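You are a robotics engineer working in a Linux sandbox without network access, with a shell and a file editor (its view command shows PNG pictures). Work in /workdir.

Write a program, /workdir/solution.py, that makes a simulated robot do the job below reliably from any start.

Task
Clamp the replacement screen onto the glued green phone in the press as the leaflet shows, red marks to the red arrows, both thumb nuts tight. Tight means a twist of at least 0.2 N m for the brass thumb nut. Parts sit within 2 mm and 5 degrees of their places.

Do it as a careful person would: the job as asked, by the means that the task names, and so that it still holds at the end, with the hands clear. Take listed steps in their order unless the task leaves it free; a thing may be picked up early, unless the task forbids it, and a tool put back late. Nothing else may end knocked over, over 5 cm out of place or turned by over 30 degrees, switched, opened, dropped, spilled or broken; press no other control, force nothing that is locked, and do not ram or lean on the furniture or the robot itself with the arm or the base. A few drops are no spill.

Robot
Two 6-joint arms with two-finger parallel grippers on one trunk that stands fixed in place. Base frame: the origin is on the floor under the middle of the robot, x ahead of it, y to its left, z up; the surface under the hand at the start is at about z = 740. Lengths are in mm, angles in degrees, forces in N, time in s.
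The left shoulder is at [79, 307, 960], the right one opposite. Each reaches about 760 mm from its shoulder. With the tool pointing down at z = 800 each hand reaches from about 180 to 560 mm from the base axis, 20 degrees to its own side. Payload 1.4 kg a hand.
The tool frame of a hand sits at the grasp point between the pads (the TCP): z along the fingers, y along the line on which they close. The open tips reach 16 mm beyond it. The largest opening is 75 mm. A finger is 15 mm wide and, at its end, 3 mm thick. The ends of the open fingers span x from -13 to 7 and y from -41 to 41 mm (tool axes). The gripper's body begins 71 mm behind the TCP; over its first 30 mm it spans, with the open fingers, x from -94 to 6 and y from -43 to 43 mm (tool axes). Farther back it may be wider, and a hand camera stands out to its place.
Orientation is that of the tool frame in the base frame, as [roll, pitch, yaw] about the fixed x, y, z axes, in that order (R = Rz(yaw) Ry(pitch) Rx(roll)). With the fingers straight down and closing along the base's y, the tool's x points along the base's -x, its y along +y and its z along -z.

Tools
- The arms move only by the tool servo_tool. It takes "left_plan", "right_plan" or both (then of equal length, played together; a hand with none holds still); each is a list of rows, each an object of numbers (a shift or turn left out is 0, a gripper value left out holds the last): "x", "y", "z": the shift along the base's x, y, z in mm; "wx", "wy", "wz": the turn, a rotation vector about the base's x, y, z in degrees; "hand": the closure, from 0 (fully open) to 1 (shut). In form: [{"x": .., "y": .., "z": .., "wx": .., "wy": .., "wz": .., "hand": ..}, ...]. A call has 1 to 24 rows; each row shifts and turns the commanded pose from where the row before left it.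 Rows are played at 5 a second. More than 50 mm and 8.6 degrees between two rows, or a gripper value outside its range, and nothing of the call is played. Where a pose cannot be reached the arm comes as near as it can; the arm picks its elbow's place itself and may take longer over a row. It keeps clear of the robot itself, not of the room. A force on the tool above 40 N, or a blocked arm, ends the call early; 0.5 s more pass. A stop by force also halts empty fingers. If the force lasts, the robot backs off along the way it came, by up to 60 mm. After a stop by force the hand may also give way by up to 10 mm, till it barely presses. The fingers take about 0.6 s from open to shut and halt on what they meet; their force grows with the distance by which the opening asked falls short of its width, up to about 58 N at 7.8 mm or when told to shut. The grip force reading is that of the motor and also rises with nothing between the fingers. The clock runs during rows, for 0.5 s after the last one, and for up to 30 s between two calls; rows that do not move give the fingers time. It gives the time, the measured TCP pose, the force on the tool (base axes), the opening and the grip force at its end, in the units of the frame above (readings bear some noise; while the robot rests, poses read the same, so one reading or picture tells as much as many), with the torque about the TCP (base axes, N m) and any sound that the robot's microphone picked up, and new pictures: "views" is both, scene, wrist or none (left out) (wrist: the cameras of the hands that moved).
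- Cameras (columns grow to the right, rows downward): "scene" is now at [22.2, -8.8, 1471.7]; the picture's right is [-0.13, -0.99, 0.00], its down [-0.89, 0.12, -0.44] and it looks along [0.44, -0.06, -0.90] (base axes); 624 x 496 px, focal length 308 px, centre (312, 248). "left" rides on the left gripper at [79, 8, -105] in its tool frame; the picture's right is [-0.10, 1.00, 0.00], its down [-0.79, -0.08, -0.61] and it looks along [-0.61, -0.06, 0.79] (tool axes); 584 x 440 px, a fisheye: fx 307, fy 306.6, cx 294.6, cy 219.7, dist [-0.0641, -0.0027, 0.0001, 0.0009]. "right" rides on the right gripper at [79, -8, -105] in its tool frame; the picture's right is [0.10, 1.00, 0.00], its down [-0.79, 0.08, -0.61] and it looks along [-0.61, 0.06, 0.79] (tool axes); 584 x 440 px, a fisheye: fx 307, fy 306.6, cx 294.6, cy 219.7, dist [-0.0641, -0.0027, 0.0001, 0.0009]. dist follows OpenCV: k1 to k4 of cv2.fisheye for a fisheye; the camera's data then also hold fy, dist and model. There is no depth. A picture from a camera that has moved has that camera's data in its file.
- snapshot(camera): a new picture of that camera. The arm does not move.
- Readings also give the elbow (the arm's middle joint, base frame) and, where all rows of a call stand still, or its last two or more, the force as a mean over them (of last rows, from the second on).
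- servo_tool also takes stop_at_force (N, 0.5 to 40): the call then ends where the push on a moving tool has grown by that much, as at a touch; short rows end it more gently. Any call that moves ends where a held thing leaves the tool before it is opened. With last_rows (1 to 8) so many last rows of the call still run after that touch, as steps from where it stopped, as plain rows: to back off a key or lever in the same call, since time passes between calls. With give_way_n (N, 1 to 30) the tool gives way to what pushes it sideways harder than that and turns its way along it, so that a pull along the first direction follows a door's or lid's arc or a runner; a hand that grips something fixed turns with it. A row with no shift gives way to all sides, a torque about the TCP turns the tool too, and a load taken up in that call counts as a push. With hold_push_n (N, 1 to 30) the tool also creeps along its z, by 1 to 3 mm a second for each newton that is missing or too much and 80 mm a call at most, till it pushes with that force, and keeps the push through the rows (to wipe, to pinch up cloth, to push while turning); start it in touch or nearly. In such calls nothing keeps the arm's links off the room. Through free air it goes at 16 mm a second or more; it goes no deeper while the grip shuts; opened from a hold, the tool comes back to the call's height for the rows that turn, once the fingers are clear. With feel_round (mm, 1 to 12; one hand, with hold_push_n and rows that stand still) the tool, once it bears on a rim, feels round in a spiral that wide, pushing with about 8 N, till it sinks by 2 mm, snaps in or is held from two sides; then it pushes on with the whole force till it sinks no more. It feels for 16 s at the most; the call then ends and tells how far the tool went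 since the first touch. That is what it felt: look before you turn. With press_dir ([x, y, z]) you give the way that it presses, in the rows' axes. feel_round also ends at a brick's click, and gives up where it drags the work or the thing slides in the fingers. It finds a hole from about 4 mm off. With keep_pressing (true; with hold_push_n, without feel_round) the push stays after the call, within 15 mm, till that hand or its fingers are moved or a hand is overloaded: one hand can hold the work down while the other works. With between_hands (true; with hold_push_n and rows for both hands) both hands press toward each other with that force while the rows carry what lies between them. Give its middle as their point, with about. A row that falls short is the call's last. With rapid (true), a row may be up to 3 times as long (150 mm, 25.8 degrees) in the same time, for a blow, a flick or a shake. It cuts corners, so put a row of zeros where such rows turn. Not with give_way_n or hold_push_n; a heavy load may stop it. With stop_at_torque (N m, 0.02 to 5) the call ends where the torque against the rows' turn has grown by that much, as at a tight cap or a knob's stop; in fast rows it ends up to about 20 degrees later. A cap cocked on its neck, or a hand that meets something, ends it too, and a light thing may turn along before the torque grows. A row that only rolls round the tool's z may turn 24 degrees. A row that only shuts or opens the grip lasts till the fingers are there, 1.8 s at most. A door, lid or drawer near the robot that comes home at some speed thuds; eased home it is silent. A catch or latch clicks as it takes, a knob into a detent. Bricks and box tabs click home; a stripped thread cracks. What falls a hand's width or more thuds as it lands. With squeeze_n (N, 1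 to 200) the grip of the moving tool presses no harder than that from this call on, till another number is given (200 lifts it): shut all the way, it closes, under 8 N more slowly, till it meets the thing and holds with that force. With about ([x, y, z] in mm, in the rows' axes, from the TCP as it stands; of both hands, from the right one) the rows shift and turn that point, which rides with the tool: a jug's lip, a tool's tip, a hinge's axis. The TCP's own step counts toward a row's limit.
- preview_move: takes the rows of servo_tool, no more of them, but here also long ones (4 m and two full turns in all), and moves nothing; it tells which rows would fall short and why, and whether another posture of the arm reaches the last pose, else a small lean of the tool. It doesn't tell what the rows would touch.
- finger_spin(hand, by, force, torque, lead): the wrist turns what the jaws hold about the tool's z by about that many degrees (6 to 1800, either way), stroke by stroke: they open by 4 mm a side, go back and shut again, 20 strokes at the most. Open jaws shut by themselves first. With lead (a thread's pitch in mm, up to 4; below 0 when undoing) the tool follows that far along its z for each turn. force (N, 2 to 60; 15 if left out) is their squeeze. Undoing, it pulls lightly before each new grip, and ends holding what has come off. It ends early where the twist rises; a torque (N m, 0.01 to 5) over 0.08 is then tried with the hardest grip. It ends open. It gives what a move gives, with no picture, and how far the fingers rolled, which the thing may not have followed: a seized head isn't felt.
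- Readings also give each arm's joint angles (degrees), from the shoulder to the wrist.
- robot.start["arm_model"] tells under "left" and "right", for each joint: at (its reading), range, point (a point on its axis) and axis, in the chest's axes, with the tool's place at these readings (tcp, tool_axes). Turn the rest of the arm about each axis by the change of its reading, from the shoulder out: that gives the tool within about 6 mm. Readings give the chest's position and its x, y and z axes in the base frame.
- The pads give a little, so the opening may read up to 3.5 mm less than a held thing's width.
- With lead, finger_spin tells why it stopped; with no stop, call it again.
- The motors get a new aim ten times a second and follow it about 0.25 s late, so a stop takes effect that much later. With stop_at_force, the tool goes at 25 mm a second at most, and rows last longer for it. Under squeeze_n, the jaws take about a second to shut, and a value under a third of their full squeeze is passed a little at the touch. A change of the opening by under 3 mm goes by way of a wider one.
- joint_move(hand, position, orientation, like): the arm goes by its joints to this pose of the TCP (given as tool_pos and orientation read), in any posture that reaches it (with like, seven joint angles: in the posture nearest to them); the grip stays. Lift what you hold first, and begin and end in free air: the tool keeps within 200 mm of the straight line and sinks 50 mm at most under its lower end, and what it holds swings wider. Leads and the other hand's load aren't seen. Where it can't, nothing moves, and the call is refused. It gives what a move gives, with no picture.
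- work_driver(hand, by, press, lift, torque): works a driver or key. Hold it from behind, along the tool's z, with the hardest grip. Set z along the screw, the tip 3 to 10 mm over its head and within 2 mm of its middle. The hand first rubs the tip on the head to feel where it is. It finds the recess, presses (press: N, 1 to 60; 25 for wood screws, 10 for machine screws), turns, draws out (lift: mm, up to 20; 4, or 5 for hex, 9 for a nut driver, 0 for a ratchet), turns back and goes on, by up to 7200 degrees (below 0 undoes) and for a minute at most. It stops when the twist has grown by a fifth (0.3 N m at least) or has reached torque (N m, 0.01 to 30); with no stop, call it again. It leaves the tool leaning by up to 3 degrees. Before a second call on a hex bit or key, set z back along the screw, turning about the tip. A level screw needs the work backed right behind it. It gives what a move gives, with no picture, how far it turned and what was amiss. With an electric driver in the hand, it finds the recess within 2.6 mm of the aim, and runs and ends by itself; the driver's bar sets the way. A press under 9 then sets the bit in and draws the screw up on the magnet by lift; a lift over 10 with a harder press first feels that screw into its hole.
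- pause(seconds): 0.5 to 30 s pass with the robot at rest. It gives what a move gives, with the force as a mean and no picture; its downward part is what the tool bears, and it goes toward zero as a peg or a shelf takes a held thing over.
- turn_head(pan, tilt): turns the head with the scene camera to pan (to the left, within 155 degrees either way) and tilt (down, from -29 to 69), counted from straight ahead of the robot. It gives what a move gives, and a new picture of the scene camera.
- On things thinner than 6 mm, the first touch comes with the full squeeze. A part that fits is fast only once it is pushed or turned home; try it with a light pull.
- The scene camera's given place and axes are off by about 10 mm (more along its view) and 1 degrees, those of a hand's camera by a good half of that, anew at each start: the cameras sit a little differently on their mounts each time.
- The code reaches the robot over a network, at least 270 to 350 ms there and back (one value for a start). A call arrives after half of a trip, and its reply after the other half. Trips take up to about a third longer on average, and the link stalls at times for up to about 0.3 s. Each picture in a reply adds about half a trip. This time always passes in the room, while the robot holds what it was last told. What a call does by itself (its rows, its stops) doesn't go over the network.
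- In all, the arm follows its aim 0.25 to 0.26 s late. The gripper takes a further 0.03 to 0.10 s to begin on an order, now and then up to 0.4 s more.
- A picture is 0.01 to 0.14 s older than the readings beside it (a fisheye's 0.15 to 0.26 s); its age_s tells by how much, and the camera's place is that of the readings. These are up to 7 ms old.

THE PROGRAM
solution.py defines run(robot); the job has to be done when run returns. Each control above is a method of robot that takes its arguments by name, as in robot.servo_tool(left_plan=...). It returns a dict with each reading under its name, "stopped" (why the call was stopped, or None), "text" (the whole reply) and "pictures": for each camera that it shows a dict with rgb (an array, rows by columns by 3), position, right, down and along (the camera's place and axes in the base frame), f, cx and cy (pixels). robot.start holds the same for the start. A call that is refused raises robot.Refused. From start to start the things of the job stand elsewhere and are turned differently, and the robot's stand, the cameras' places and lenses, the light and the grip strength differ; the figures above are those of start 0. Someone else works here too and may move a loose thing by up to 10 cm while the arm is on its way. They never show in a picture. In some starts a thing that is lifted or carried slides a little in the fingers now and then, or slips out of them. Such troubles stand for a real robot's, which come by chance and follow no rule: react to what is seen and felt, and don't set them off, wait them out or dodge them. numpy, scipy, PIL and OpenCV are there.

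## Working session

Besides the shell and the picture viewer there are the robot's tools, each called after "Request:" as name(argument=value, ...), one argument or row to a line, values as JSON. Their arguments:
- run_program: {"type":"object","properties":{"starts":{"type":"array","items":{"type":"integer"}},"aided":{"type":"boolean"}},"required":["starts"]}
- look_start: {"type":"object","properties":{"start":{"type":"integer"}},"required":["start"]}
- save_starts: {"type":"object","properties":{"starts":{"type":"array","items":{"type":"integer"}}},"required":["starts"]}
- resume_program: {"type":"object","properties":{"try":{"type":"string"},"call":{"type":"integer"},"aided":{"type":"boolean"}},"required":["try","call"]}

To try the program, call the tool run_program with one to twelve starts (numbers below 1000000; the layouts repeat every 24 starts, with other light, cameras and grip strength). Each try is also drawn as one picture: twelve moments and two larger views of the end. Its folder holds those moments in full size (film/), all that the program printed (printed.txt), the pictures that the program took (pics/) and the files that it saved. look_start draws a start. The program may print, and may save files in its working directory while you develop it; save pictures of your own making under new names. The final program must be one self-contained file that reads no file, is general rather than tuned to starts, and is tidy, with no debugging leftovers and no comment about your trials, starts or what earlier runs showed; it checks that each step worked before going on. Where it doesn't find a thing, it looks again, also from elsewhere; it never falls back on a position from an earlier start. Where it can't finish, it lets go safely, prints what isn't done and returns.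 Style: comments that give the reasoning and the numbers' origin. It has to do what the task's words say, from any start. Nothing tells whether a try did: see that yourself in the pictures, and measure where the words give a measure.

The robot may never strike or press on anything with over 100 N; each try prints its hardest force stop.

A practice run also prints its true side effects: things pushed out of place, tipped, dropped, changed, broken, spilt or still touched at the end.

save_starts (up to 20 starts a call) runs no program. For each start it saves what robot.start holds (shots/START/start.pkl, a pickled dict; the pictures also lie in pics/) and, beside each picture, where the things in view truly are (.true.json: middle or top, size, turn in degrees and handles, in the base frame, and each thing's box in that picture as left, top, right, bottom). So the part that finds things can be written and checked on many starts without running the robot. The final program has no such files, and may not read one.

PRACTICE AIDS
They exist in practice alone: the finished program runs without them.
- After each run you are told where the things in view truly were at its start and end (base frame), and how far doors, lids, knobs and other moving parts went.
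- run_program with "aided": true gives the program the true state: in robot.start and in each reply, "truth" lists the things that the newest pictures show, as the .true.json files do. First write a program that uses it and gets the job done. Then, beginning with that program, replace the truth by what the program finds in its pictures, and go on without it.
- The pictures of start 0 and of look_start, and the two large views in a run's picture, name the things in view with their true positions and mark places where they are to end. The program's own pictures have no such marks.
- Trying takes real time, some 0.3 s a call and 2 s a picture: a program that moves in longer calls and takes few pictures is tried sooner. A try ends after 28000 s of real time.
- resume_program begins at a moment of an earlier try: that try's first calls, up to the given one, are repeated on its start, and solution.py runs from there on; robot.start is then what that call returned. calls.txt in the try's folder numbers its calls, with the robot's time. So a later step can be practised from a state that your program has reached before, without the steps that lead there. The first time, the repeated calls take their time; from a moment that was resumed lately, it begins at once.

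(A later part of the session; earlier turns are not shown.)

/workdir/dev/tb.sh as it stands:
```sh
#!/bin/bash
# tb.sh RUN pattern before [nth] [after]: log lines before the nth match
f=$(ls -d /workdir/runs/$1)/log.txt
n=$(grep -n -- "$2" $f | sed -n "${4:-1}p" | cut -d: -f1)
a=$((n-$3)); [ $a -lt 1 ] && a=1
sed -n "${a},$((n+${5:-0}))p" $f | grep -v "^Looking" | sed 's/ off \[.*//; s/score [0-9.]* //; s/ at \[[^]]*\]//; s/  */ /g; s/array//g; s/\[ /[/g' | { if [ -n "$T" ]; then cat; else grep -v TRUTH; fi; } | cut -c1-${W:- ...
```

View /workdir/view/a.png

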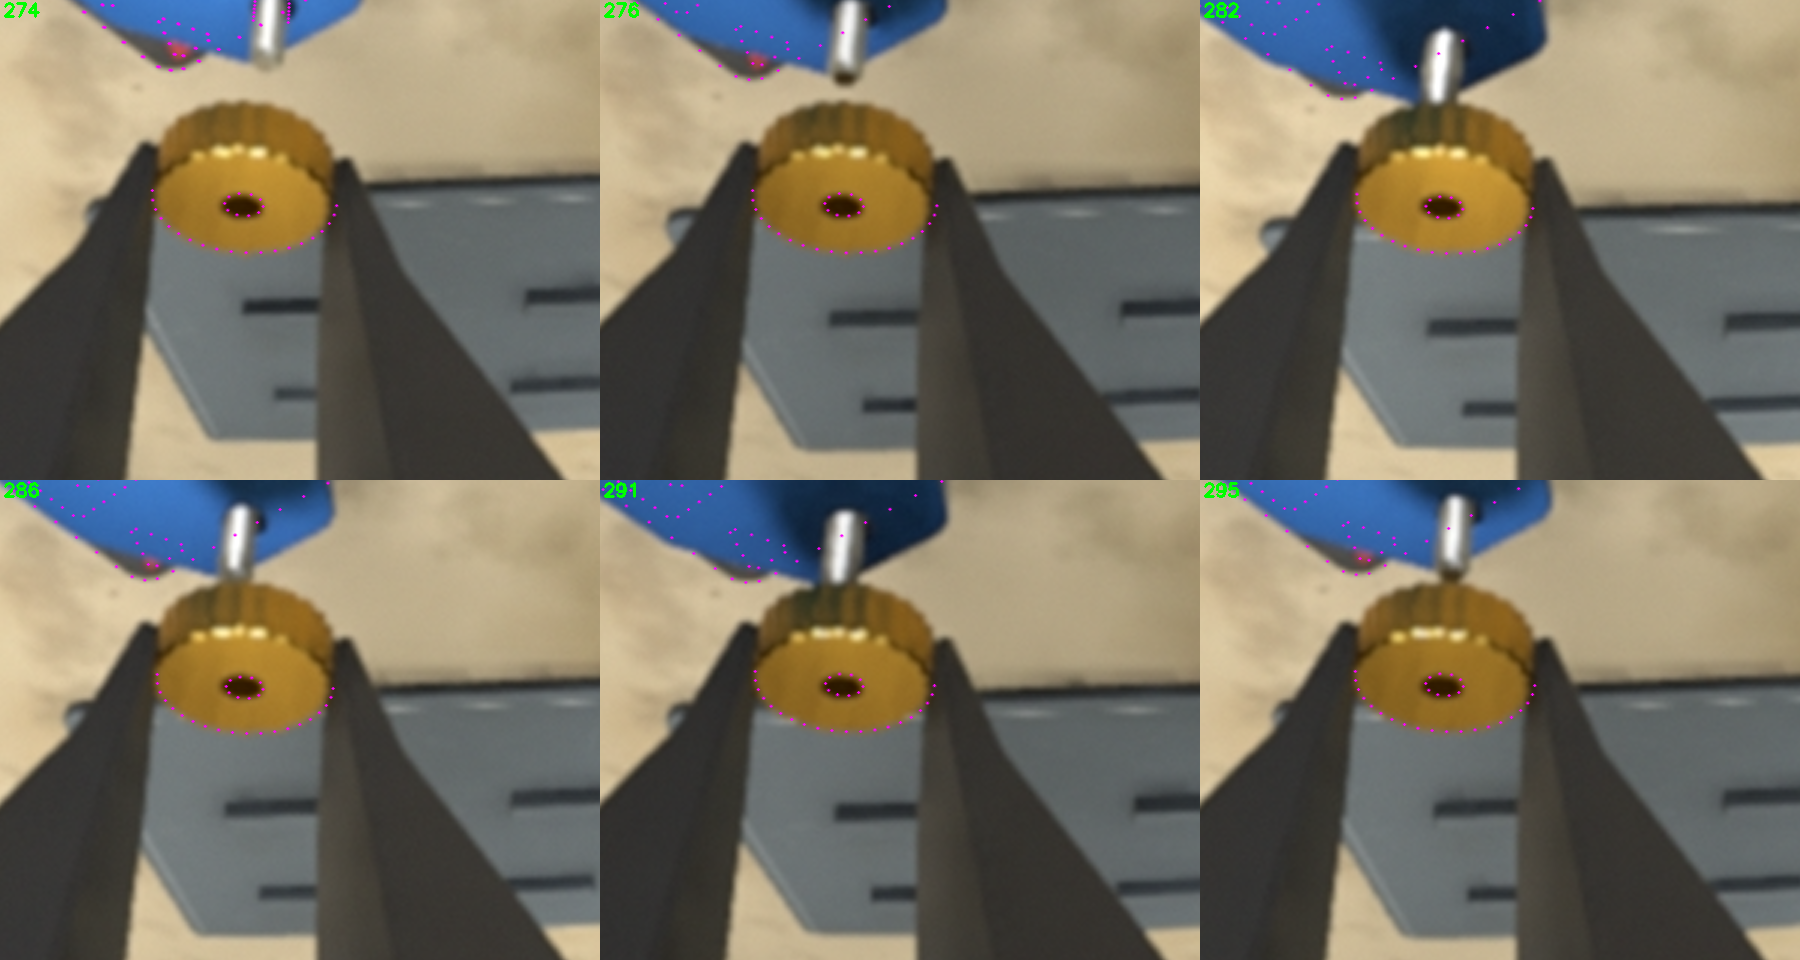

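```bash
cd /workdir && f(){ echo "## $1 $2"; T=1 W=330 dev/tb.sh 039_start$1 "TROUBLE call $2" $3 | sed 's/TRUTH.*plate/T/' | grep -v "^  *T.*" | cut -c1-170;  T=1 W=330 dev/tb.sh 039_start$1 "TROUBLE call $2" 2 | grep TRUTH | tail -1 | sed 's/TRUTH.*; pad/T pad/'; }; f 1 564 9; f 5 544 7; f 9 556 6; f 9 561 3; f 6 645 10; f 38 721 10; f 38 765 5; f 38 785 6; f 5 139 4; f 10 205 4;  f 41 126 9
```

```text
## 1 564
drag [80.38 1.81] [53.84 3.09] [51.2 -3.85] [([-12.8, 5.1, 3.6]), ([-8.3, -4.8, 1.4])] [-2, 1]
drag [80.38 1.81] [62.67 4.81] [59.62 -4.01] [([-5.5, 4.5, -3.6]), ([-10.8, -5.8, 2.7])] [-1, 1]
drag [80.38 1.81] [71.34 7.24] [68.66 -3. ] [([-14.9, 7.6, 2.3]), ([-6.5, -3.1, 4.7])] [-2, 1]
drag [80.38 1.81] [78.37 10.12] [78.68 -0.69] [([-5. , 0.5, 1.7]), ([-8.6, -4.4, 3.4])] [-2, 1]
 see#563 l press share 0.67 hits 196 vs guess [0.16 -2.48 0.72 0.06 -0.08 -9.76]
 see#563 l press share 0.62 hits 65 vs guess [-0.35 -0.87 0.72 1.16 -0.37 -0.07]
 see#564 r press share 0.53 hits 145 vs guess [1.51 1.42 3.26 -0.41 -0.3 0.67]
TROUBLE call 564 the press is not where it was expected | work tidy_up slide_press see_press see
 T pad 538,-23,764 -99 t0; plate 538,-23,771 -99 t0; nut 551,54,783 -112 t0; nut 525,-100,783 77 t0; base 538,-23,765 -99 t0; black 492,-328,747 -100 t0; grey 529,304,746 -70 t0
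## 5 544
drag [33.35 7.15] [26.38 5.74] [3. 0.61] [([-8.9, 0.6, 0.5]), ([-11.4, -4.8, 0.2])] [0, 0]
drag [33.35 7.15] [35.18 7.63] [9.21 2.17] [([-12.7, 1.3, 2.1]), ([-9.9, -5.3, 1.5])] [0, 0]
drag [33.35 7.15] [44. 9.45] [25.74 5.66] [([-12.9, 4. , 1.2]), ([-14.4, -8.1, 2.4])] [0, 0]
drag [33.35 7.15] [48.57 10.34] [32.07 7.06] [([-2.2, -1.5, 3.9]), ([-14.2, -5.6, 3.2])] [0, 0]
 see#544 l press share 0.50 hits 141 vs guess [-2.4 -1.11 1.68 -0.12 0.15 0.68]
TROUBLE call 544 the press is not where it was expected | work tidy_up slide_press see_press see
 T pad 489,24,764 -90 t0; plate 488,25,771 -89 t0; nut 489,-53,783 -66 t0; nut 487,103,783 -8 t0; base 488,25,765 -89 t0; black 495,-234,747 -85 t0; grey 533,279,746 -121 t0
## 9 556
drag [158.36 -64.34] [163.76 -64.53] [154.01 -63.66] [([-12.3, 7.6, 3.7]), ([-11.4, -1. , 0.5])] [0, -1]
drag [158.36 -64.34] [166.37 -64.93] [154.8 -63.09] [([-15.1, 9.3, 4.7]), ([-12.6, -1.5, 1.4])] [0, -1]
drag [158.36 -64.34] [168.51 -65.68] [160.31 -64.89] [([-13. , 9.3, 2.7]), ([-6.9, -2.1, 0.5])] [0, -1]
 see#556 l press share 0.52 hits 144 vs guess [-1.42 -2.29 3.52 0.01 0.27 -1.99]
TROUBLE call 556 the press is not where it was expected | work tidy_up slide_press see_press see
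 T pad 594,-109,764 -91 t0; plate 593,-109,771 -91 t0; nut 593,-187,783 -2 t0; nut 595,-31,783 -23 t0; base 594,-109,765 -91 t0; black 499,-371,747 -97 t0; grey 544,196,746 -68 t0
## 9 561
 see#561 r press share 0.66 hits 177 vs guess [5.41 11.54 -4.5 0.26 0.13 0.86]
 see#561 r press share 0.53 hits 56 vs guess [1.82 -4.36 0.52 0.58 -1.46 -3.95]
TROUBLE call 561 the press is not where it was expected | work orient see_press see_press see
 T pad 594,-109,764 -91 t0; plate 593,-109,771 -91 t0; nut 593,-187,783 -2 t0; nut 595,-31,783 -23 t0; base 594,-109,765 -91 t0; black 499,-371,747 -97 t0; grey 544,196,746 -68 t0
## 6 645
== tidy_up [] call 632 t 1228.8
== slide_press [[518.0, 89.0, 754.0]] call 632 t 1228.8
 see#635 l press share 0.63 hits 184 vs guess [-0.39 1.03 1.06 -0.22 0.14 0.13]
 see#635 l press share 0.76 hits 103 vs guess [-0.45 -0.69 0.8 0.22 0.1 -0.04]
 see#636 r press share 0.59 hits 150 vs guess [-2.9 0.99 -3.25 1.01 0.15 0.63]
 see#636 r press share 0.67 hits 70 vs guess [-2.7 1.86 -4.05 1.73 0.64 -0.03]
 settle in 7 calls, to call 643 [8.8 -4.86 5.9 0.72 -0.43 0.46]
 settle in 1 calls, to call 644 [0.54 -0.44 0.67 0.03 0.11 0.14]
TROUBLE call 645 a hand has missed its stud | work tidy_up slide_press
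 T pad 442,46,764 -89 t0; plate 443,47,771 -89 t0; nut 441,124,783 -134 t0; nut 443,-31,783 -38 t0; base 442,46,765 -89 t0; black 496,-238,747 -87 t0; grey 422,354,746 -86 t0
## 38 721
== tidy_up [] call 708 t 1393.6
== slide_press [[505.0, -15.0, 754.0]] call 708 t 1393.6
 see#712 l press share 0.63 hits 178 vs guess [-1.55 1.44 1.34 -0.13 0.17 0.31]
 see#712 l press share 0.69 hits 86 vs guess [-0.63 -1.21 1.15 0.31 0.13 -0.23]
 see#713 r press share 0.58 hits 167 vs guess [-1.36 -2.15 -1.22 -0.73 -0.07 0.38]
 see#713 r press share 0.80 hits 106 vs guess [-0.71 -0.05 -1.04 -0.16 -0.19 -0.17]
 settle in 7 calls, to call 720 [-0.33 2.27 7.7 2.37 1.24 0.68]
 settle in 0 calls, to call 720 [0.57 0.91 1.22 0.04 0.32 0.08]
TROUBLE call 721 a hand has missed its stud | work tidy_up slide_press
 T pad 466,-13,764 -90 t0; plate 465,-13,771 -90 t0; nut 465,-91,783 -16 t0; nut 465,65,783 155 t0; base 465,-13,765 -90 t0; grey 489,269,746 -110 t0; black 487,-324,747 -100 t0
## 38 765
 settle in 7 calls, to call 760 [-2.97 1.69 5.58 2.05 1.74 0.71]
 settle in 1 calls, to call 761 [1.64 0.44 -1.06 -0.58 0.03 -0.13]
 !call 763 servo_tool None ['left hand out of reach, approached as far as the arm can: row 1 (row 1: the arm would meet the other arm; short by 4.0 mm and 0.0 degrees)']
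TROUBLE call 765 a move ended early (out of reach) | work tidy_up slide_press drag play
 T pad 466,-13,764 -90 t0; plate 465,-13,771 -90 t0; nut 465,-91,783 -16 t0; nut 465,65,783 155 t0; base 465,-13,765 -90 t0; grey 489,269,746 -110 t0; black 487,-324,747 -100 t0
## 38 785
drag [30.99 -4.35] [26.69 -4.09] [4.23 0.34] [([-5.9, 1.3, -0.2]), ([-9.2, -1. , 0.7])] [1, 1]
drag [30.99 -4.35] [35.55 -5.64] [18.4 -1.65] [([-13.8, 5.7, 2.1]), ([-10.6, -1.7, 2.7])] [0, 0]
drag [30.99 -4.35] [43.1 -7.27] [33.59 -4.29] [([-12.1, 7.1, 0.4]), ([-11.2, -2.5, 0.4])] [0, 0]
 see#785 l press share 0.49 hits 139 vs guess [-1.83 -1.27 2.12 -0.51 0.24 -0.24]
TROUBLE call 785 the press is not where it was expected | work tidy_up slide_press see_press see
 T pad 495,-18,764 -91 t0; plate 495,-17,771 -91 t0; nut 494,-95,783 -16 t0; nut 495,61,783 154 t0; base 495,-17,765 -90 t0; grey 489,269,746 -110 t0; black 487,-324,747 -100 t0
## 5 139
 see#139 r nut share 0.17 hits 6 vs guess [11.84 -5.05 0.08 0. -0. -0. ]
TROUBLE call 139 the nut is not where it was expected | work lay clear_way shelve_nut pick_nut see_nut see
 T pad 461,17,765 -90 t0; plate 624,-219,757 -84 t0; nut 364,-331,747 -52 t0; nut 326,-204,747 18 t0; black 540,-227,747 -84 t0; base 461,18,765 -90 t0; grey 533,279,746 -121 t0
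## 10 205
 see#203 r nut share 1.00 hits 35 vs guess [-8.39 2.21 0.96 0. -0. -0. ]
 see#205 r nut share 0.09 hits 3 vs guess [-4.24 -9.21 0.01 -0. -0. -0. ]
TROUBLE call 205 the nut is not where it was expected | work put_nut_on pick_nut see_nut see
 T pad 409,-74,764 -89 t0; plate 408,-73,771 -89 t0; nut 268,-411,747 10 t0; nut 755,-369,747 40 t0; black 433,-425,747 -90 t0; base 408,-74,765 -89 t0; grey 481,145,746 -86 t0
## 41 126
 see#124 r press share 0.99 hits 96 vs guess [0.37 -0.23 -0.09 -0.24 0.08 -0. ]
misfit [-0.27 0.41 7.99 0.12 0.67 0.11] [-0.51 0.84 0.35 -0.07 0.74 0.19] [-1. -1.2 -0.5] [-0.21 0.86 -0.42 0.41 -0.33 0.52]
== inspect ['right', 'pad'] call 124 t 226.5
 see#126 r press share 0.99 hits 185 vs guess [0.34 -0.15 0.57 0.01 0.1 -0.02]
 see#126 r pad share 0.99 hits 97 vs guess [-2.14 0.47 -0.95 0.08 0.05 0.06]
RESULT pad [-2.14 0.47 -0.95 0.08 0.05 0.06]
TROUBLE call 126 the pad has not settled in its place | work lay
 T pad 401,-71,765 -88 t0; plate 537,-452,757 -95 t0; nut 613,-158,747 8 t0; nut 342,-368,753 -157 t0; base 400,-72,765 -88 t0; grey 505,166,746 -72 t0; black 453,-445,747 -95 t0
```

```bash
cd /workdir && wc -l src/* && cat src/10_geom.py src/20_things.py
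```

```text
  112 src/10_geom.py
  153 src/20_things.py
  163 src/30_vision.py
  290 src/40_arm.py
  288 src/50_job.py
  478 src/60_steps.py
   17 src/70_run.py
 1501 total
import itertools
from collections import namedtuple

import cv2
import numpy as np
from scipy.spatial.transform import Rotation


class Trouble(Exception):
    """A step did not work out; the text says what was seen or felt."""


# ---------------------------------------------------------------- poses
# A pose is a 4x4 matrix. A "step" is six numbers: a shift (mm) and a rotation vector (degrees).

def pose(place=(0, 0, 0), axes=np.eye(3)):
    m = np.eye(4)
    m[:3, :3], m[:3, 3] = axes, place
    return m


def shift(x=0.0, y=0.0, z=0.0):
    return pose((x, y, z))


def turn(axis, degrees):
    c, s = np.cos(np.radians(degrees)), np.sin(np.radians(degrees))
    i, j = {'x': (1, 2), 'y': (2, 0), 'z': (0, 1)}[axis]
    m = np.eye(4)
    m[i, i], m[i, j], m[j, i], m[j, j] = c, -s, s, c
    return m


def inv(m):
    return pose(-m[:3, :3].T @ m[:3, 3], m[:3, :3].T)


def carry(m, points):
    return np.asarray(points, float) @ m[:3, :3].T + m[:3, 3]


def from_step(step):
    return pose(step[:3], Rotation.from_rotvec(step[3:], degrees=True).as_matrix())


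def to_step(m):
    return np.r_[m[:3, 3], Rotation.from_matrix(m[:3, :3]).as_rotvec(degrees=True)]


def step_map(m):
    """The matrix that rewrites a small step given in frame m as one in m's parent frame."""
    out = np.kron(np.eye(2), m[:3, :3])
    out[:3, 3:] = np.radians(np.cross(m[:3, 3], m[:3, :3].T).T)
    return out


def slopes_of(function, at):
    """The Jacobian, by small differences."""
    return np.array([function(at + step) - function(at) for step in np.eye(len(at)) * .01]).T / .01


def yaw_of(m):
    return np.degrees(np.arctan2(m[1, 0], m[0, 0]))


def tilt_of(m):
    return np.degrees(np.arccos(np.clip(m[2, 2], -1, 1)))


def flat(x, y, z, yaw=0.0):
    return shift(x, y, z) @ turn('z', yaw)


def level(m, height=None):
    """The same pose without its tilt, and at another height if one is given."""
    return flat(*m[:2, 3], m[2, 3] if height is None else height, yaw_of(m))


def wrap(degrees):
    return (degrees + 180) % 360 - 180


def apart(a, b):
    """Level distance between two poses."""
    return float(np.hypot(*(a[:2, 3] - b[:2, 3])))


def direction(a, b):
    """The yaw that points from one pose to another."""
    x, y = b[:2, 3] - a[:2, 3]
    return np.degrees(np.arctan2(y, x))


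def shadow(points, eye):
    """Where the lines of sight to some points pass through the plane z = 0."""
    return eye[:2] + (points - eye)[..., :2] * eye[2] / (eye[2] - points[..., 2:])


def on_plane(plane, camera, thing):
    """Where a thing appears to be, in a plane's x and y."""
    return shadow((inv(plane) @ thing)[:3, 3], (inv(plane) @ camera)[:3, 3])


def hull_of(*clouds):
    """The area, seen from above, that some point clouds span."""
    return cv2.convexHull(np.vstack(clouds)[:, :2].astype('f4'))


def outside(area, place):
    """How far a pose lies outside an area; below 0 within it."""
    return -cv2.pointPolygonTest(area, place[:2, 3].tolist(), True)

# ---------------------------------------------------------------- the things
# Sizes were measured in close pictures. Each thing's frame has its origin in the middle of its
# top face and x along its length; the red marks and the red arrows are at the -x end.

TABLE = 740.0           # height of the table, as the robot's description gives it
BOARD_TOP = TABLE + 6   # both boards are 6 mm thick ...
RIB_TOP = TABLE + 13    # ... and carry each part on two ribs, 7 mm high
PRESS_TOP = TABLE + 14.5
RIB_X, RIB_WIDTH = 35.5, 8.0
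STUD_X, STUD_TOP, PLATE_TOP = 78.0, 36.5, 21.0           # in the press's frame
NUT_RADIUS, NUT_HEIGHT, NUT_HEAD = 13.4, 15.0, 9.0      # a knurled head on a narrower hub

# An outline is looked for in the mix of red, green and blue in which its inside is the brighter.
MIXES = {'light': (.33, .33, .33), 'dark': (-.4, -.4, -.2), 'red': (1, -.5, -.5), 'green': (-.5, 1, -.5),
         'not green': (.5, -1, .5), 'yellow': (.5, .5, -1), 'blue': (-1, 0, 1), 'not blue': (0, -.5, -.5),
         'glass': (-.4, -.4, -.2), 'brass': (.5, .5, -1), 'steel': (1, 0, -1)}
GLASS, BRASS, STEEL = map(list(MIXES).index, ('glass', 'brass', 'steel'))


def mixed(rgb, mix):
    grey = rgb @ np.array(list(MIXES.values())[mix], 'f4')
    if mix not in (BRASS, STEEL):
        return grey
    # Bare metal mirrors the room, from near black to near white: only its hue is to be trusted.
    return (np.maximum if mix == BRASS else np.minimum)(grey, 0) * 170 / (rgb.max(-1) + 30)


def box(x0, x1, y0, y1, radius=0.0):
    """Corners of a rectangle, anticlockwise, rounded if a radius is given."""
    r = radius
    middles = [(x1 - r, y1 - r), (x0 + r, y1 - r), (x0 + r, y0 + r), (x1 - r, y0 + r)]
    return np.array([(x + r * np.cos(a), y + r * np.sin(a)) for k, (x, y) in enumerate(middles)
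                     for a in np.radians(90 * k + np.linspace(0, 90, 4 if r else 1))])


def circle(x, y, radius, corners=12):
    a = np.linspace(0, 2 * np.pi, corners, endpoint=False)
    return (x, y) + radius / np.cos(np.pi / corners) * np.c_[np.cos(a), np.sin(a)]


def outline(corners, mix, z=0.0, wall=0.0, spacing=3.0):
    """Sample points along a level outline: place, direction, mix, height of the wall below."""
    corners = np.array(corners, float)
    if cv2.contourArea(corners.astype('f4'), True) < 0:
        corners = corners[::-1]
    samples = []
    for a, b in zip(corners, np.roll(corners, -1, 0)):
        length = np.linalg.norm(b - a)
        count = max(1, int(length / spacing))
        for t in (np.arange(count) + .5) / count:
            samples.append([*(a + t * (b - a)), z, *(b - a) / length, 0, list(MIXES).index(mix), wall])
    return samples


class Shape:
    """What the cameras can see of a thing: its rim, its thickness and its edges."""

    def __init__(self, name, rim, height, samples):
        self.name, self.rim, self.height = name, np.array(rim, float), height
        self.length, self.width = np.ptp(self.rim, axis=0)
        self.samples = samples = np.array(samples, float)
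        self.points, self.along = samples[:, :3], samples[:, 3:6]
        self.mix, self.wall = samples[:, 6].astype(int), samples[:, 7]

    def at(self, place):
        """The thing's body, as a point cloud, when it has that pose."""
        top = np.array(outline(self.rim, 'light', spacing=6))[:, :3]
        return carry(place, np.r_[top, top - (0, 0, self.height)])


def press_shape():
    rim = box(-95, 95, -46, 46, 6)
    edges = outline(rim, 'dark', -.7, 14, 6)
    corner = np.array([(34, 37.5), (68, 37.5), (68, 12.5), (63, 12.5), (63, 30.5), (34, 30.5)])
    for side in (-1, 1):
        edges += outline(corner * (1, side), 'light', 4) + outline(corner * (-1, side), 'light', 4)
        edges += outline([(-91, 28.2 * side), (-91, 39.8 * side), (-78.4, 34 * side)], 'red', .1)
    return Shape('press', rim, 15, edges)


def phone_shape():
    rim = box(-62.2, 61.8, -29.5, 29.5, 7)
    return Shape('phone', rim, 7,
                 outline(rim, 'green', 0, 6) + outline(box(-60.4, 60, -27.7, 27.7, 5), 'not green', -.7)
                 + outline(box(-46.5, -29.4, -22.8, 2.9), 'red', -2.2) + outline(box(-57, -53.3, -7, 7), 'red', -2.2)
                 + outline(box(-24.7, 41.5, -21.8, 21.8), 'dark', -2.2) + outline(box(45.8, 52.4, -7, 7), 'dark', -2.2))


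def screen_shapes():
    """The whole screen, and only its red mark, slit and lens, which show on any background."""
    rim = box(-60, 60, -27.5, 27.5, 5)
    marks = (outline(box(-58.1, -49.45, -23.4, -10.7), 'red', spacing=1.5)
             + outline(box(-55, -53.35, -6.4, 6.4), 'light', spacing=1.5)
             + outline(circle(-54.15, 14.75, 1.3), 'light'))
    return Shape('screen', rim, 2, outline(rim, 'glass', 0, 2) + marks), Shape("screen's mark", rim, 2, marks)


def pad_shape():
    rim = box(-59, 59, -27, 27, 5)
    return Shape('pad', rim, 6, outline(rim, 'yellow', 0, 6))


def plate_shape():
    half = np.array([(61.3, -26.9), (87.7, -13), (87.7, 13), (61.3, 26.9)])
    rim = np.r_[half, -half]
    holes = [outline(circle(x, 0, 4), 'not blue') for x in (-STUD_X, STUD_X)]
    return Shape('plate', rim, 8, outline(rim, 'blue', 0, 8) + holes[0] + holes[1])


def nut_shape(aslant=(0, 0)):
    """aslant: how far beside the head's top its foot appears, if both are to be drawn on one plane."""
    rim = circle(0, 0, NUT_RADIUS, 36)
    silhouette = cv2.convexHull(np.r_[rim, rim + aslant].astype('f4'))[:, 0]
    return Shape('nut', rim, NUT_HEIGHT, outline(silhouette, 'brass', -.4, NUT_HEAD) + outline(circle(0, 0, 3, 8), 'dark'))


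def nut_top_shape():
    """Only the hole and the far rim, seen from -x: over the press the near wall mirrors the plate."""
    rim = circle(0, 0, NUT_RADIUS, 36)
    hole = np.array(outline(circle(0, 0, 2.8, 10), 'brass')) * (1, 1, 1, -1, -1, 1, 1, 1)
    return Shape("nut's top", rim, NUT_HEIGHT, [*hole, *(s for s in outline(rim, 'brass', -.4) if s[0] > -3)])


def stud_shape():
    """A stud as it shows against the plate, on an upright plane (y up) through its hole's near edge."""
    rim = np.r_[[(-3, 9)], circle(0, 3, 2.9)[6:], [(3, 3), (3, 9)]]
    return Shape('stud', rim, 0, [sample for sample in outline(rim, 'steel', spacing=1) if sample[1] < 9])


def board_shape(name, length, width):
    rim = box(-length / 2, length / 2, -width / 2, width / 2, 8)
    return Shape(name, rim, 6, outline(rim, 'dark', -.5, 5, 6))


def finger_shape(opening):
    """The silhouette of both fingers in the tool frame: up the outside, over the tip, down the back."""
    line = np.array([(4.8, 24.9, -67), (7.2, 23.1, -50.1), (7, 7.5, -12.3), (6.9, 2.65, 15.8), (6, 0, 15.3),
                     (-4.4, 0, 15.4), (-16.7, -.1, 1), (-54.8, 2.5, -41)]) + (0, opening / 2, 0)
    samples = []
    for side in (1, -1):
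        for a, b, count in zip(line * (1, side, 1), line[1:] * (1, side, 1), (5, 14, 14, 3, 4, 10, 14)):
            for t in np.linspace(0, 1, count + 4)[2:-2]:
                samples.append([*(a + t * (b - a)), *side * (b - a) / np.linalg.norm(b - a),
                                list(MIXES).index('dark'), 0])
    return Shape('fingers', line[:, :2], 0, samples)


PRESS, STUD, NUT, NUT_TOP = press_shape(), stud_shape(), nut_shape(), nut_top_shape()
PHONE, PAD, PLATE = phone_shape(), pad_shape(), plate_shape()
SCREEN, SCREEN_MARKS = screen_shapes()
GREY_BOARD, BLACK_BOARD = board_shape('grey board', 190, 220), board_shape('black board', 220, 260)
```

```bash
cd /workdir && cat src/40_arm.py
```

```text
# ---------------------------------------------------------------- the arms
# Joints in this program's order: azimuth, shoulder, elbow, wrist pitch, wrist swing, roll.
# Link lengths and ranges are those of robot.start['arm_model'], the ranges less a margin.

UPPER_ARM, FOREARM, WRIST, HAND = 264.0, np.array([-60, 0, 245]), 74.0, np.array([44, 0, 166.3])
JOINT_LIMITS = np.array([140, 115, 165, 86.5, 80, 117])
FINGERTIP = np.array([1, 0, 15.4])      # middle of the flat tips, 11 mm long, in the tool frame
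CLEAR = PRESS_TOP + STUD_TOP + 26       # a nut just set on stands 7 mm over its stud; the arm sags by 10
# Friction lets each joint trail its aim by about this much (degrees), going up and going down.
LAG_UP, LAG_DOWN = np.array([(.2, .7, .3, .28, .38, .35), (-.2, -1.05, -.25, -.3, -.38, -.35)])
SCATTER = .12                           # degrees by which a joint that slips stops short or beyond
FOLD = np.array([0, -.49, 1, -.51, 0, 0])       # the bend of the elbow that moves the tool least


def pinch(place, depth, yaw, tilt=0.0, lean=0.0):
    """The tool pose in which the fingertips' lowest corner is `depth` under a pose's origin. With no
    yaw the camera is on its -x side; tilt lowers the camera; lean raises one finger over the other."""
    middle = place @ shift(z=5.5 * np.sin(np.radians(tilt)) - depth)
    return middle @ turn('z', yaw) @ turn('x', lean) @ turn('y', 180 - tilt) @ shift(*-FINGERTIP)


def over(tool, height):
    return shift(z=height) @ tool


def aloft(tool):
    """A tool pose, raised so that the fingers and what they hold clear the studs."""
    return over(tool, max(0, CLEAR - carry(tool, FINGERTIP)[2]))


class Arm:
    """One arm. `joints` are the motors' readings; `offsets` is what the pictures say must be added
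    to them to get the true posture; `anchor` shifts the result so that both arms and the scene camera
    agree on where the press is. Moves are queued as rows; Body.play sends them."""

    def __init__(self, name, start):
        self.name, self.side = name, 1 if name == 'left' else -1
        self.root, self.anchor = shift(60, 300 * self.side, start['chest position'][2]), np.eye(4)
        self.rows = []
        # The shape in the fingers, its pose in the tool frame, and the tool's pose as it was taken.
        self.load = self.held = self.taken_at = None
        # Six joint offsets (degrees) and x, y and yaw of the thing last watched, with their covariance.
        self.belief, self.doubt, self.watched = np.zeros(9), np.diag([1, 1, 2, 4, 4, 4, 1, 1, 1.]), None
        self.aim = self.joints = self.last_learned = self.posture(start)
        self.read(start)
        self.mount = inv(self.tool) @ Picture(start['pictures'][name]).camera

    offsets = property(lambda self: self.belief[:6])
    foot = property(lambda self: self.anchor @ self.root)
    tool = property(lambda self: self.true_tool(self.joints))
    tips = property(lambda self: self.tool @ shift(*FINGERTIP))
    camera = property(lambda self: self.tool @ self.mount)

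    def posture(self, reply):
        a = reply[self.name + '_joint angles']
        q = np.array([-self.side * a[0], a[1], a[3], a[4], self.side * (90 - a[5]), -self.side * a[6]])
        # The angles come in tenths of a degree, nearly 1 mm at the tool; its place is read finer.
        rest = reply[self.name + '_tool_pos'] - self.tool_at(q)[:3, 3]
        return q + np.linalg.pinv(self.levers(q)) @ rest

    def read(self, reply):
        q = self.posture(reply)
        # The readings scatter by up to 0.8 mm at the tool, which on a stretched arm is a degree of
        # FOLD. Within that, the elbow is taken to be where its aim and its friction leave it.
        likely, most = np.clip(self.joints, self.aim - LAG_UP, self.aim - LAG_DOWN), .8 / np.linalg.norm(self.levers(q) @ FOLD)
        self.joints = self.goal = q + .8 * np.clip((likely - q)[2], -most, most) * FOLD
        self.opening = reply[self.name + '_gripper_width']
        self.force, self.torque = np.array(reply[self.name + '_force']), np.array(reply[self.name + '_torque'])

    def tool_at(self, q):
        return (self.root @ turn('z', q[0]) @ shift(20) @ turn('y', q[1]) @ shift(z=UPPER_ARM)
                @ turn('y', q[2]) @ shift(*FOREARM) @ turn('y', q[3]) @ shift(z=WRIST)
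                @ turn('x', q[4]) @ turn('z', q[5]) @ shift(*HAND))

    def levers(self, q):
        """How far each joint shifts the tool, in mm a degree."""
        return slopes_of(lambda q: self.tool_at(q)[:3, 3], q)

    def lowered(self, q, by):
        """The posture in which the shoulder alone has lowered the tool by so many mm."""
        return q - (0, by / self.levers(q)[2, 1], 0, 0, 0, 0)

    def true_tool(self, q):
        return self.anchor @ self.tool_at(q + self.offsets)

    def solve(self, tool):
        """The readings at which the tool truly has this pose, and the arm's length to spare (mm)."""
        hand = inv(self.foot) @ tool @ shift(*-HAND)
        azimuth = np.degrees(np.arctan2(hand[1, 3], hand[0, 3]))
        hand = shift(-20) @ turn('z', -azimuth) @ hand
        pitch, swing = np.degrees([np.arctan2(hand[0, 2], hand[2, 2]) % (2 * np.pi), np.arcsin(-hand[1, 2])])
        roll = yaw_of(turn('x', -swing) @ turn('y', -pitch) @ hand)
        out, _, up = hand[:3, 3] - turn('y', pitch)[:3, 2] * WRIST
        span, forearm = np.hypot(out, up), np.linalg.norm(FOREARM)
        # The elbow is never quite straightened: what is too far is only pointed at.
        bend = np.arccos(np.clip((span ** 2 - UPPER_ARM ** 2 - forearm ** 2) / (2 * UPPER_ARM * forearm), -1, .988))
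        shoulder = np.degrees(np.arctan2(out, up) - np.arctan2(np.sin(bend), UPPER_ARM / forearm + np.cos(bend)))
        elbow = np.degrees(bend - np.arctan2(FOREARM[0], FOREARM[2]))
        q = np.array([azimuth, shoulder, elbow, pitch - shoulder - elbow, swing, roll])
        return q - self.offsets, UPPER_ARM + forearm - span

    def reaches(self, *tools, margin=4):
        """Whether the hand gets to all these poses and over them, with so many mm of arm to spare."""
        postures = map(self.solve, [*tools, *map(aloft, tools)])
        return all(spare > margin and (np.abs(q) < JOINT_LIMITS).all() for q, spare in postures)

    def bearing(self, place):
        return direction(self.foot, place)

    def go(self, tool, pace=1.0):
        """Queues a move by the joints. pace: the share of the longest row that is allowed."""
        goal, spare = self.solve(tool)
        if spare < -15 or (np.abs(goal) > JOINT_LIMITS + 6).any():
            raise Trouble(f'the {self.name} hand cannot reach {tool[:3, 3].round()}')
        return self.go_joints(np.clip(goal, -JOINT_LIMITS, JOINT_LIMITS), pace)

    def rise(self):
        """Straight up, gently at first."""
        tool = self.true_tool(self.goal)
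        if carry(tool, FINGERTIP)[2] < CLEAR - 14:
            self.go(over(tool, 12), .2)
        return self.go(aloft(tool))

    def travel(self, tool):
        """Up, across and down to a pose."""
        self.rise().go(aloft(tool), .99)
        return self.go(tool, .3) if carry(tool, FINGERTIP)[2] < CLEAR else self

    def go_joints(self, goal, pace=1.0):
        # Each joint is aimed beyond its goal by its lag. In small moves one that has stuck with
        # more than that keeps some of the excess, and one that is to stay keeps what it has.
        gap, lag = goal - self.goal, self.aim - self.goal
        if np.abs(gap).max() > 3:
            lag = np.clip(lag, LAG_DOWN, LAG_UP)
        lag = np.select([gap > .02, gap < -.02], [np.clip(lag, LAG_UP, 2 * LAG_UP), np.clip(lag, 2 * LAG_DOWN, LAG_DOWN)], lag)
        self.goal = goal
        return self.aim_at(np.clip(goal + lag, -JOINT_LIMITS - .8, JOINT_LIMITS + .8), pace)

    def aim_at(self, aim, pace):
        for count in itertools.count(1):
            ahead = np.linspace(1, 0, count + 1) ** (1 if pace >= 1 else 1.7)   # slow moves ease out
            tools = [self.tool_at(aim + share * (self.aim - aim)) for share in ahead]
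            steps = np.array([np.r_[b[:3, 3] - a[:3, 3], to_step(b @ inv(a))[3:]] for a, b in zip(tools, tools[1:])])
            if (np.linalg.norm(steps.reshape(-1, 2, 3), axis=2) < np.array([49, 8.5]) * pace).all():
                break
        self.rows += [dict(zip(('x', 'y', 'z', 'wx', 'wy', 'wz'), step.tolist())) for step in steps]
        self.aim = aim
        return self

    def slacken(self):
        """Takes back what the aim lies beyond the place where the arm is held."""
        return self.aim_at(self.joints, .3)

    def sink(self, by):
        """Lowers the tool by the shoulder alone. The other joints are eased, so that friction holds them."""
        goal = self.lowered(self.joints, by)
        self.goal, aim = goal, np.where(goal == self.joints, (self.aim + goal) / 2, goal + LAG_UP)
        return self.aim_at(aim, .07)

    def wait(self, rows=1):
        self.rows += [{} for _ in range(rows)]
        return self

    def open_to(self, width, rows=1):
        """Queues an opening (mm) and so many rows for the fingers to get there."""
        self.rows.append({'hand': float(np.clip(1 - width / 75, 0, 1))})
        return self.wait(rows - 1)

    def grips(self, width):
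        """Whether shut fingers have halted on a thing that wide; the pads give by up to 3.5 mm."""
        return width - 3.5 < self.opening < width + 3

    def covers(self):
        """The fingers and the gripper's body, as point clouds in the camera's frame."""
        finger = np.r_[finger_shape(self.opening).points[:64], [(-55, self.opening / 2, -67)]]
        body = np.array(outline(box(-94, 6, -50, 50), 'dark', -66, spacing=10))[:, :3]
        return [carry(inv(self.mount), cloud)
                for cloud in (finger, finger * (1, -1, 1), np.r_[body, body - (0, 0, 50)])]

    def find_mount(self, picture):
        """The camera sits some millimetres off its given place; its view of the fingers tells where."""
        fingers, given = finger_shape(self.opening), inv(self.mount)
        into_tool = step_map(self.mount)
        spread = into_tool @ np.diag(np.square([4, 4, 10, .3, .3, .3])) @ into_tool.T
        fits = [picture.fit(fingers, shift(x, y, z) @ given, given, spread, reaches=(10, 6, 3, 2))
                for x in (-8, 0, 8) for y in (-8, 0, 8) for z in (-14, 0, 14)]
        best = max(fits, key=lambda fit: fit.hits)
        return picture.fit(fingers, best.seen, given, spread)

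    def learn(self, shape, fit, height):
        """A Kalman step: a thing at rest lies level at a known height and stays where it is."""
        def miss(belief):
            seen = self.tool_at(self.joints + belief[:6]) @ self.mount @ fit.seen
            return to_step(inv(flat(*belief[6:8], height, belief[8])) @ seen)

        # The links bend with the posture: about 0.3 degrees between far ones.
        travel = np.linalg.norm((self.joints - self.last_learned) * (.3, 1, 1, 1, 1, .3))
        self.doubt[:6, :6] += np.eye(6) * min(travel / 60, 1) * .3 ** 2
        self.last_learned = self.joints
        for anew in (shape is not self.watched, True):
            belief, doubt = self.belief.copy(), self.doubt.copy()
            if anew:
                where = inv(self.anchor) @ self.camera @ fit.seen
                belief[6:] = *where[:2, 3], yaw_of(where)
                doubt[6:], doubt[:, 6:] = 0, 0
                doubt[6:, 6:] = np.eye(3) * 1e4
            slopes, off = slopes_of(miss, belief), miss(belief)
            # Noise: half a pixel on the edges, 0.08 degrees of play in the gears, and the sizes' errors.
            noise = (np.linalg.inv(fit.information * 4 + np.eye(6) * 1e-4)
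                     + slopes[:, :6] @ slopes[:, :6].T * .08 ** 2 + np.diag(np.square([.3, .3, .5, .3, .3, .15])))
            weight = np.linalg.inv(slopes @ doubt @ slopes.T + noise)
            if off @ weight @ off < 30:     # else the thing has moved, or is not lying as thought
                gain = doubt @ slopes.T @ weight
                self.belief, self.doubt, self.watched = belief - gain @ off, doubt - gain @ slopes @ doubt, shape
                return


class Body:
    """The robot: sends the arms' rows and keeps their readings up to date."""

    def __init__(self, robot):
        self.robot = robot
        self.arms = self.left, self.right = Arm('left', robot.start), Arm('right', robot.start)

    def take(self, reply):
        for arm in self.arms:
            arm.read(reply)
        return reply

    def play(self, **options):
        """Plays what is queued, both arms at once."""
        count = max(len(arm.rows) for arm in self.arms)
        plans = {arm: arm.wait(count - len(arm.rows)).rows for arm in self.arms if arm.rows}
        for arm in plans:
            arm.rows = []
        for first in range(0, count, 24):
            rows = {arm.name + '_plan': plan[first:first + 24] for arm, plan in plans.items()}
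            reply = self.take(self.robot.servo_tool(**rows, **options))
            if reply['stopped'] or 'out of reach' in reply['text']:
                for arm in plans:
                    self.retake_aim(arm)
                raise Trouble(f"a move ended early ({reply['stopped'] or 'out of reach'})")

    def retake_aim(self, arm):
        """Rows count from the commanded pose, which a stop leaves unknown; joint_move sets it anew."""
        arm.aim, tool = arm.joints, arm.tool_at(arm.joints)
        angles = Rotation.from_matrix(tool[:3, :3]).as_euler('xyz', degrees=True)
        try:
            self.take(self.robot.joint_move(hand=arm.name, position=tool[:3, 3].tolist(), orientation=angles.tolist()))
        except self.robot.Refused:
            pass        # the reading is within a few millimetres of it, which settle makes up for

    def nudge(self, arm, error):
        """Queues one correction, unless all is within its limit. error: a posture's errors over their limits."""
        now, slopes = error(arm.joints), slopes_of(error, arm.joints)
        if np.abs(now).max() < 1:
            return False

        def plan(used):     # each joint that moves adds its scatter, so as few as will do are moved
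            moved = slopes * used
            step = np.linalg.solve(moved.T @ moved + .05 * np.eye(6), moved.T @ now)
            rest = now - moved @ step
            return (max(np.abs(rest).max(), .75), rest @ rest + np.square(moved * SCATTER).sum()), step

        step = min((plan(used) for used in itertools.product((0, 1), repeat=6) if any(used)), key=lambda plan: plan[0])[1]
        arm.go_joints(arm.joints - step)
        return True

    def settle(self, arm, tool, sideways=1.5, height=1.5, tries=6):
        """Corrects the aim, in free air, till the fingertips are within so many mm of a pose's."""
        def error(q):       # a turn about the vertical counts by what it does 60 mm away, a tilt by 30
            now = arm.true_tool(q)
            off = np.r_[carry(now, FINGERTIP) - carry(tool, FINGERTIP), to_step(now @ inv(tool))[3:]]
            return off / (sideways, sideways, height, 2 * height, 2 * height, sideways)

        self.play()
        while tries and self.nudge(arm, error):
            arm.wait()
            self.play()
            tries -= 1

    def bear_down(self, arm, **options):
        """Lets the robot lower the tool till it pushes with 3 N; the soft wrist yields to more."""
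        plan = {arm.name + '_plan': [{}] * 12}
        self.take(self.robot.servo_tool(**plan, hold_push_n=3, press_dir=[0, 0, -1], **options))
        arm.aim = arm.joints

    def picture(self, camera):
        return Picture(self.robot.snapshot(camera=camera)['pictures'][camera])
```

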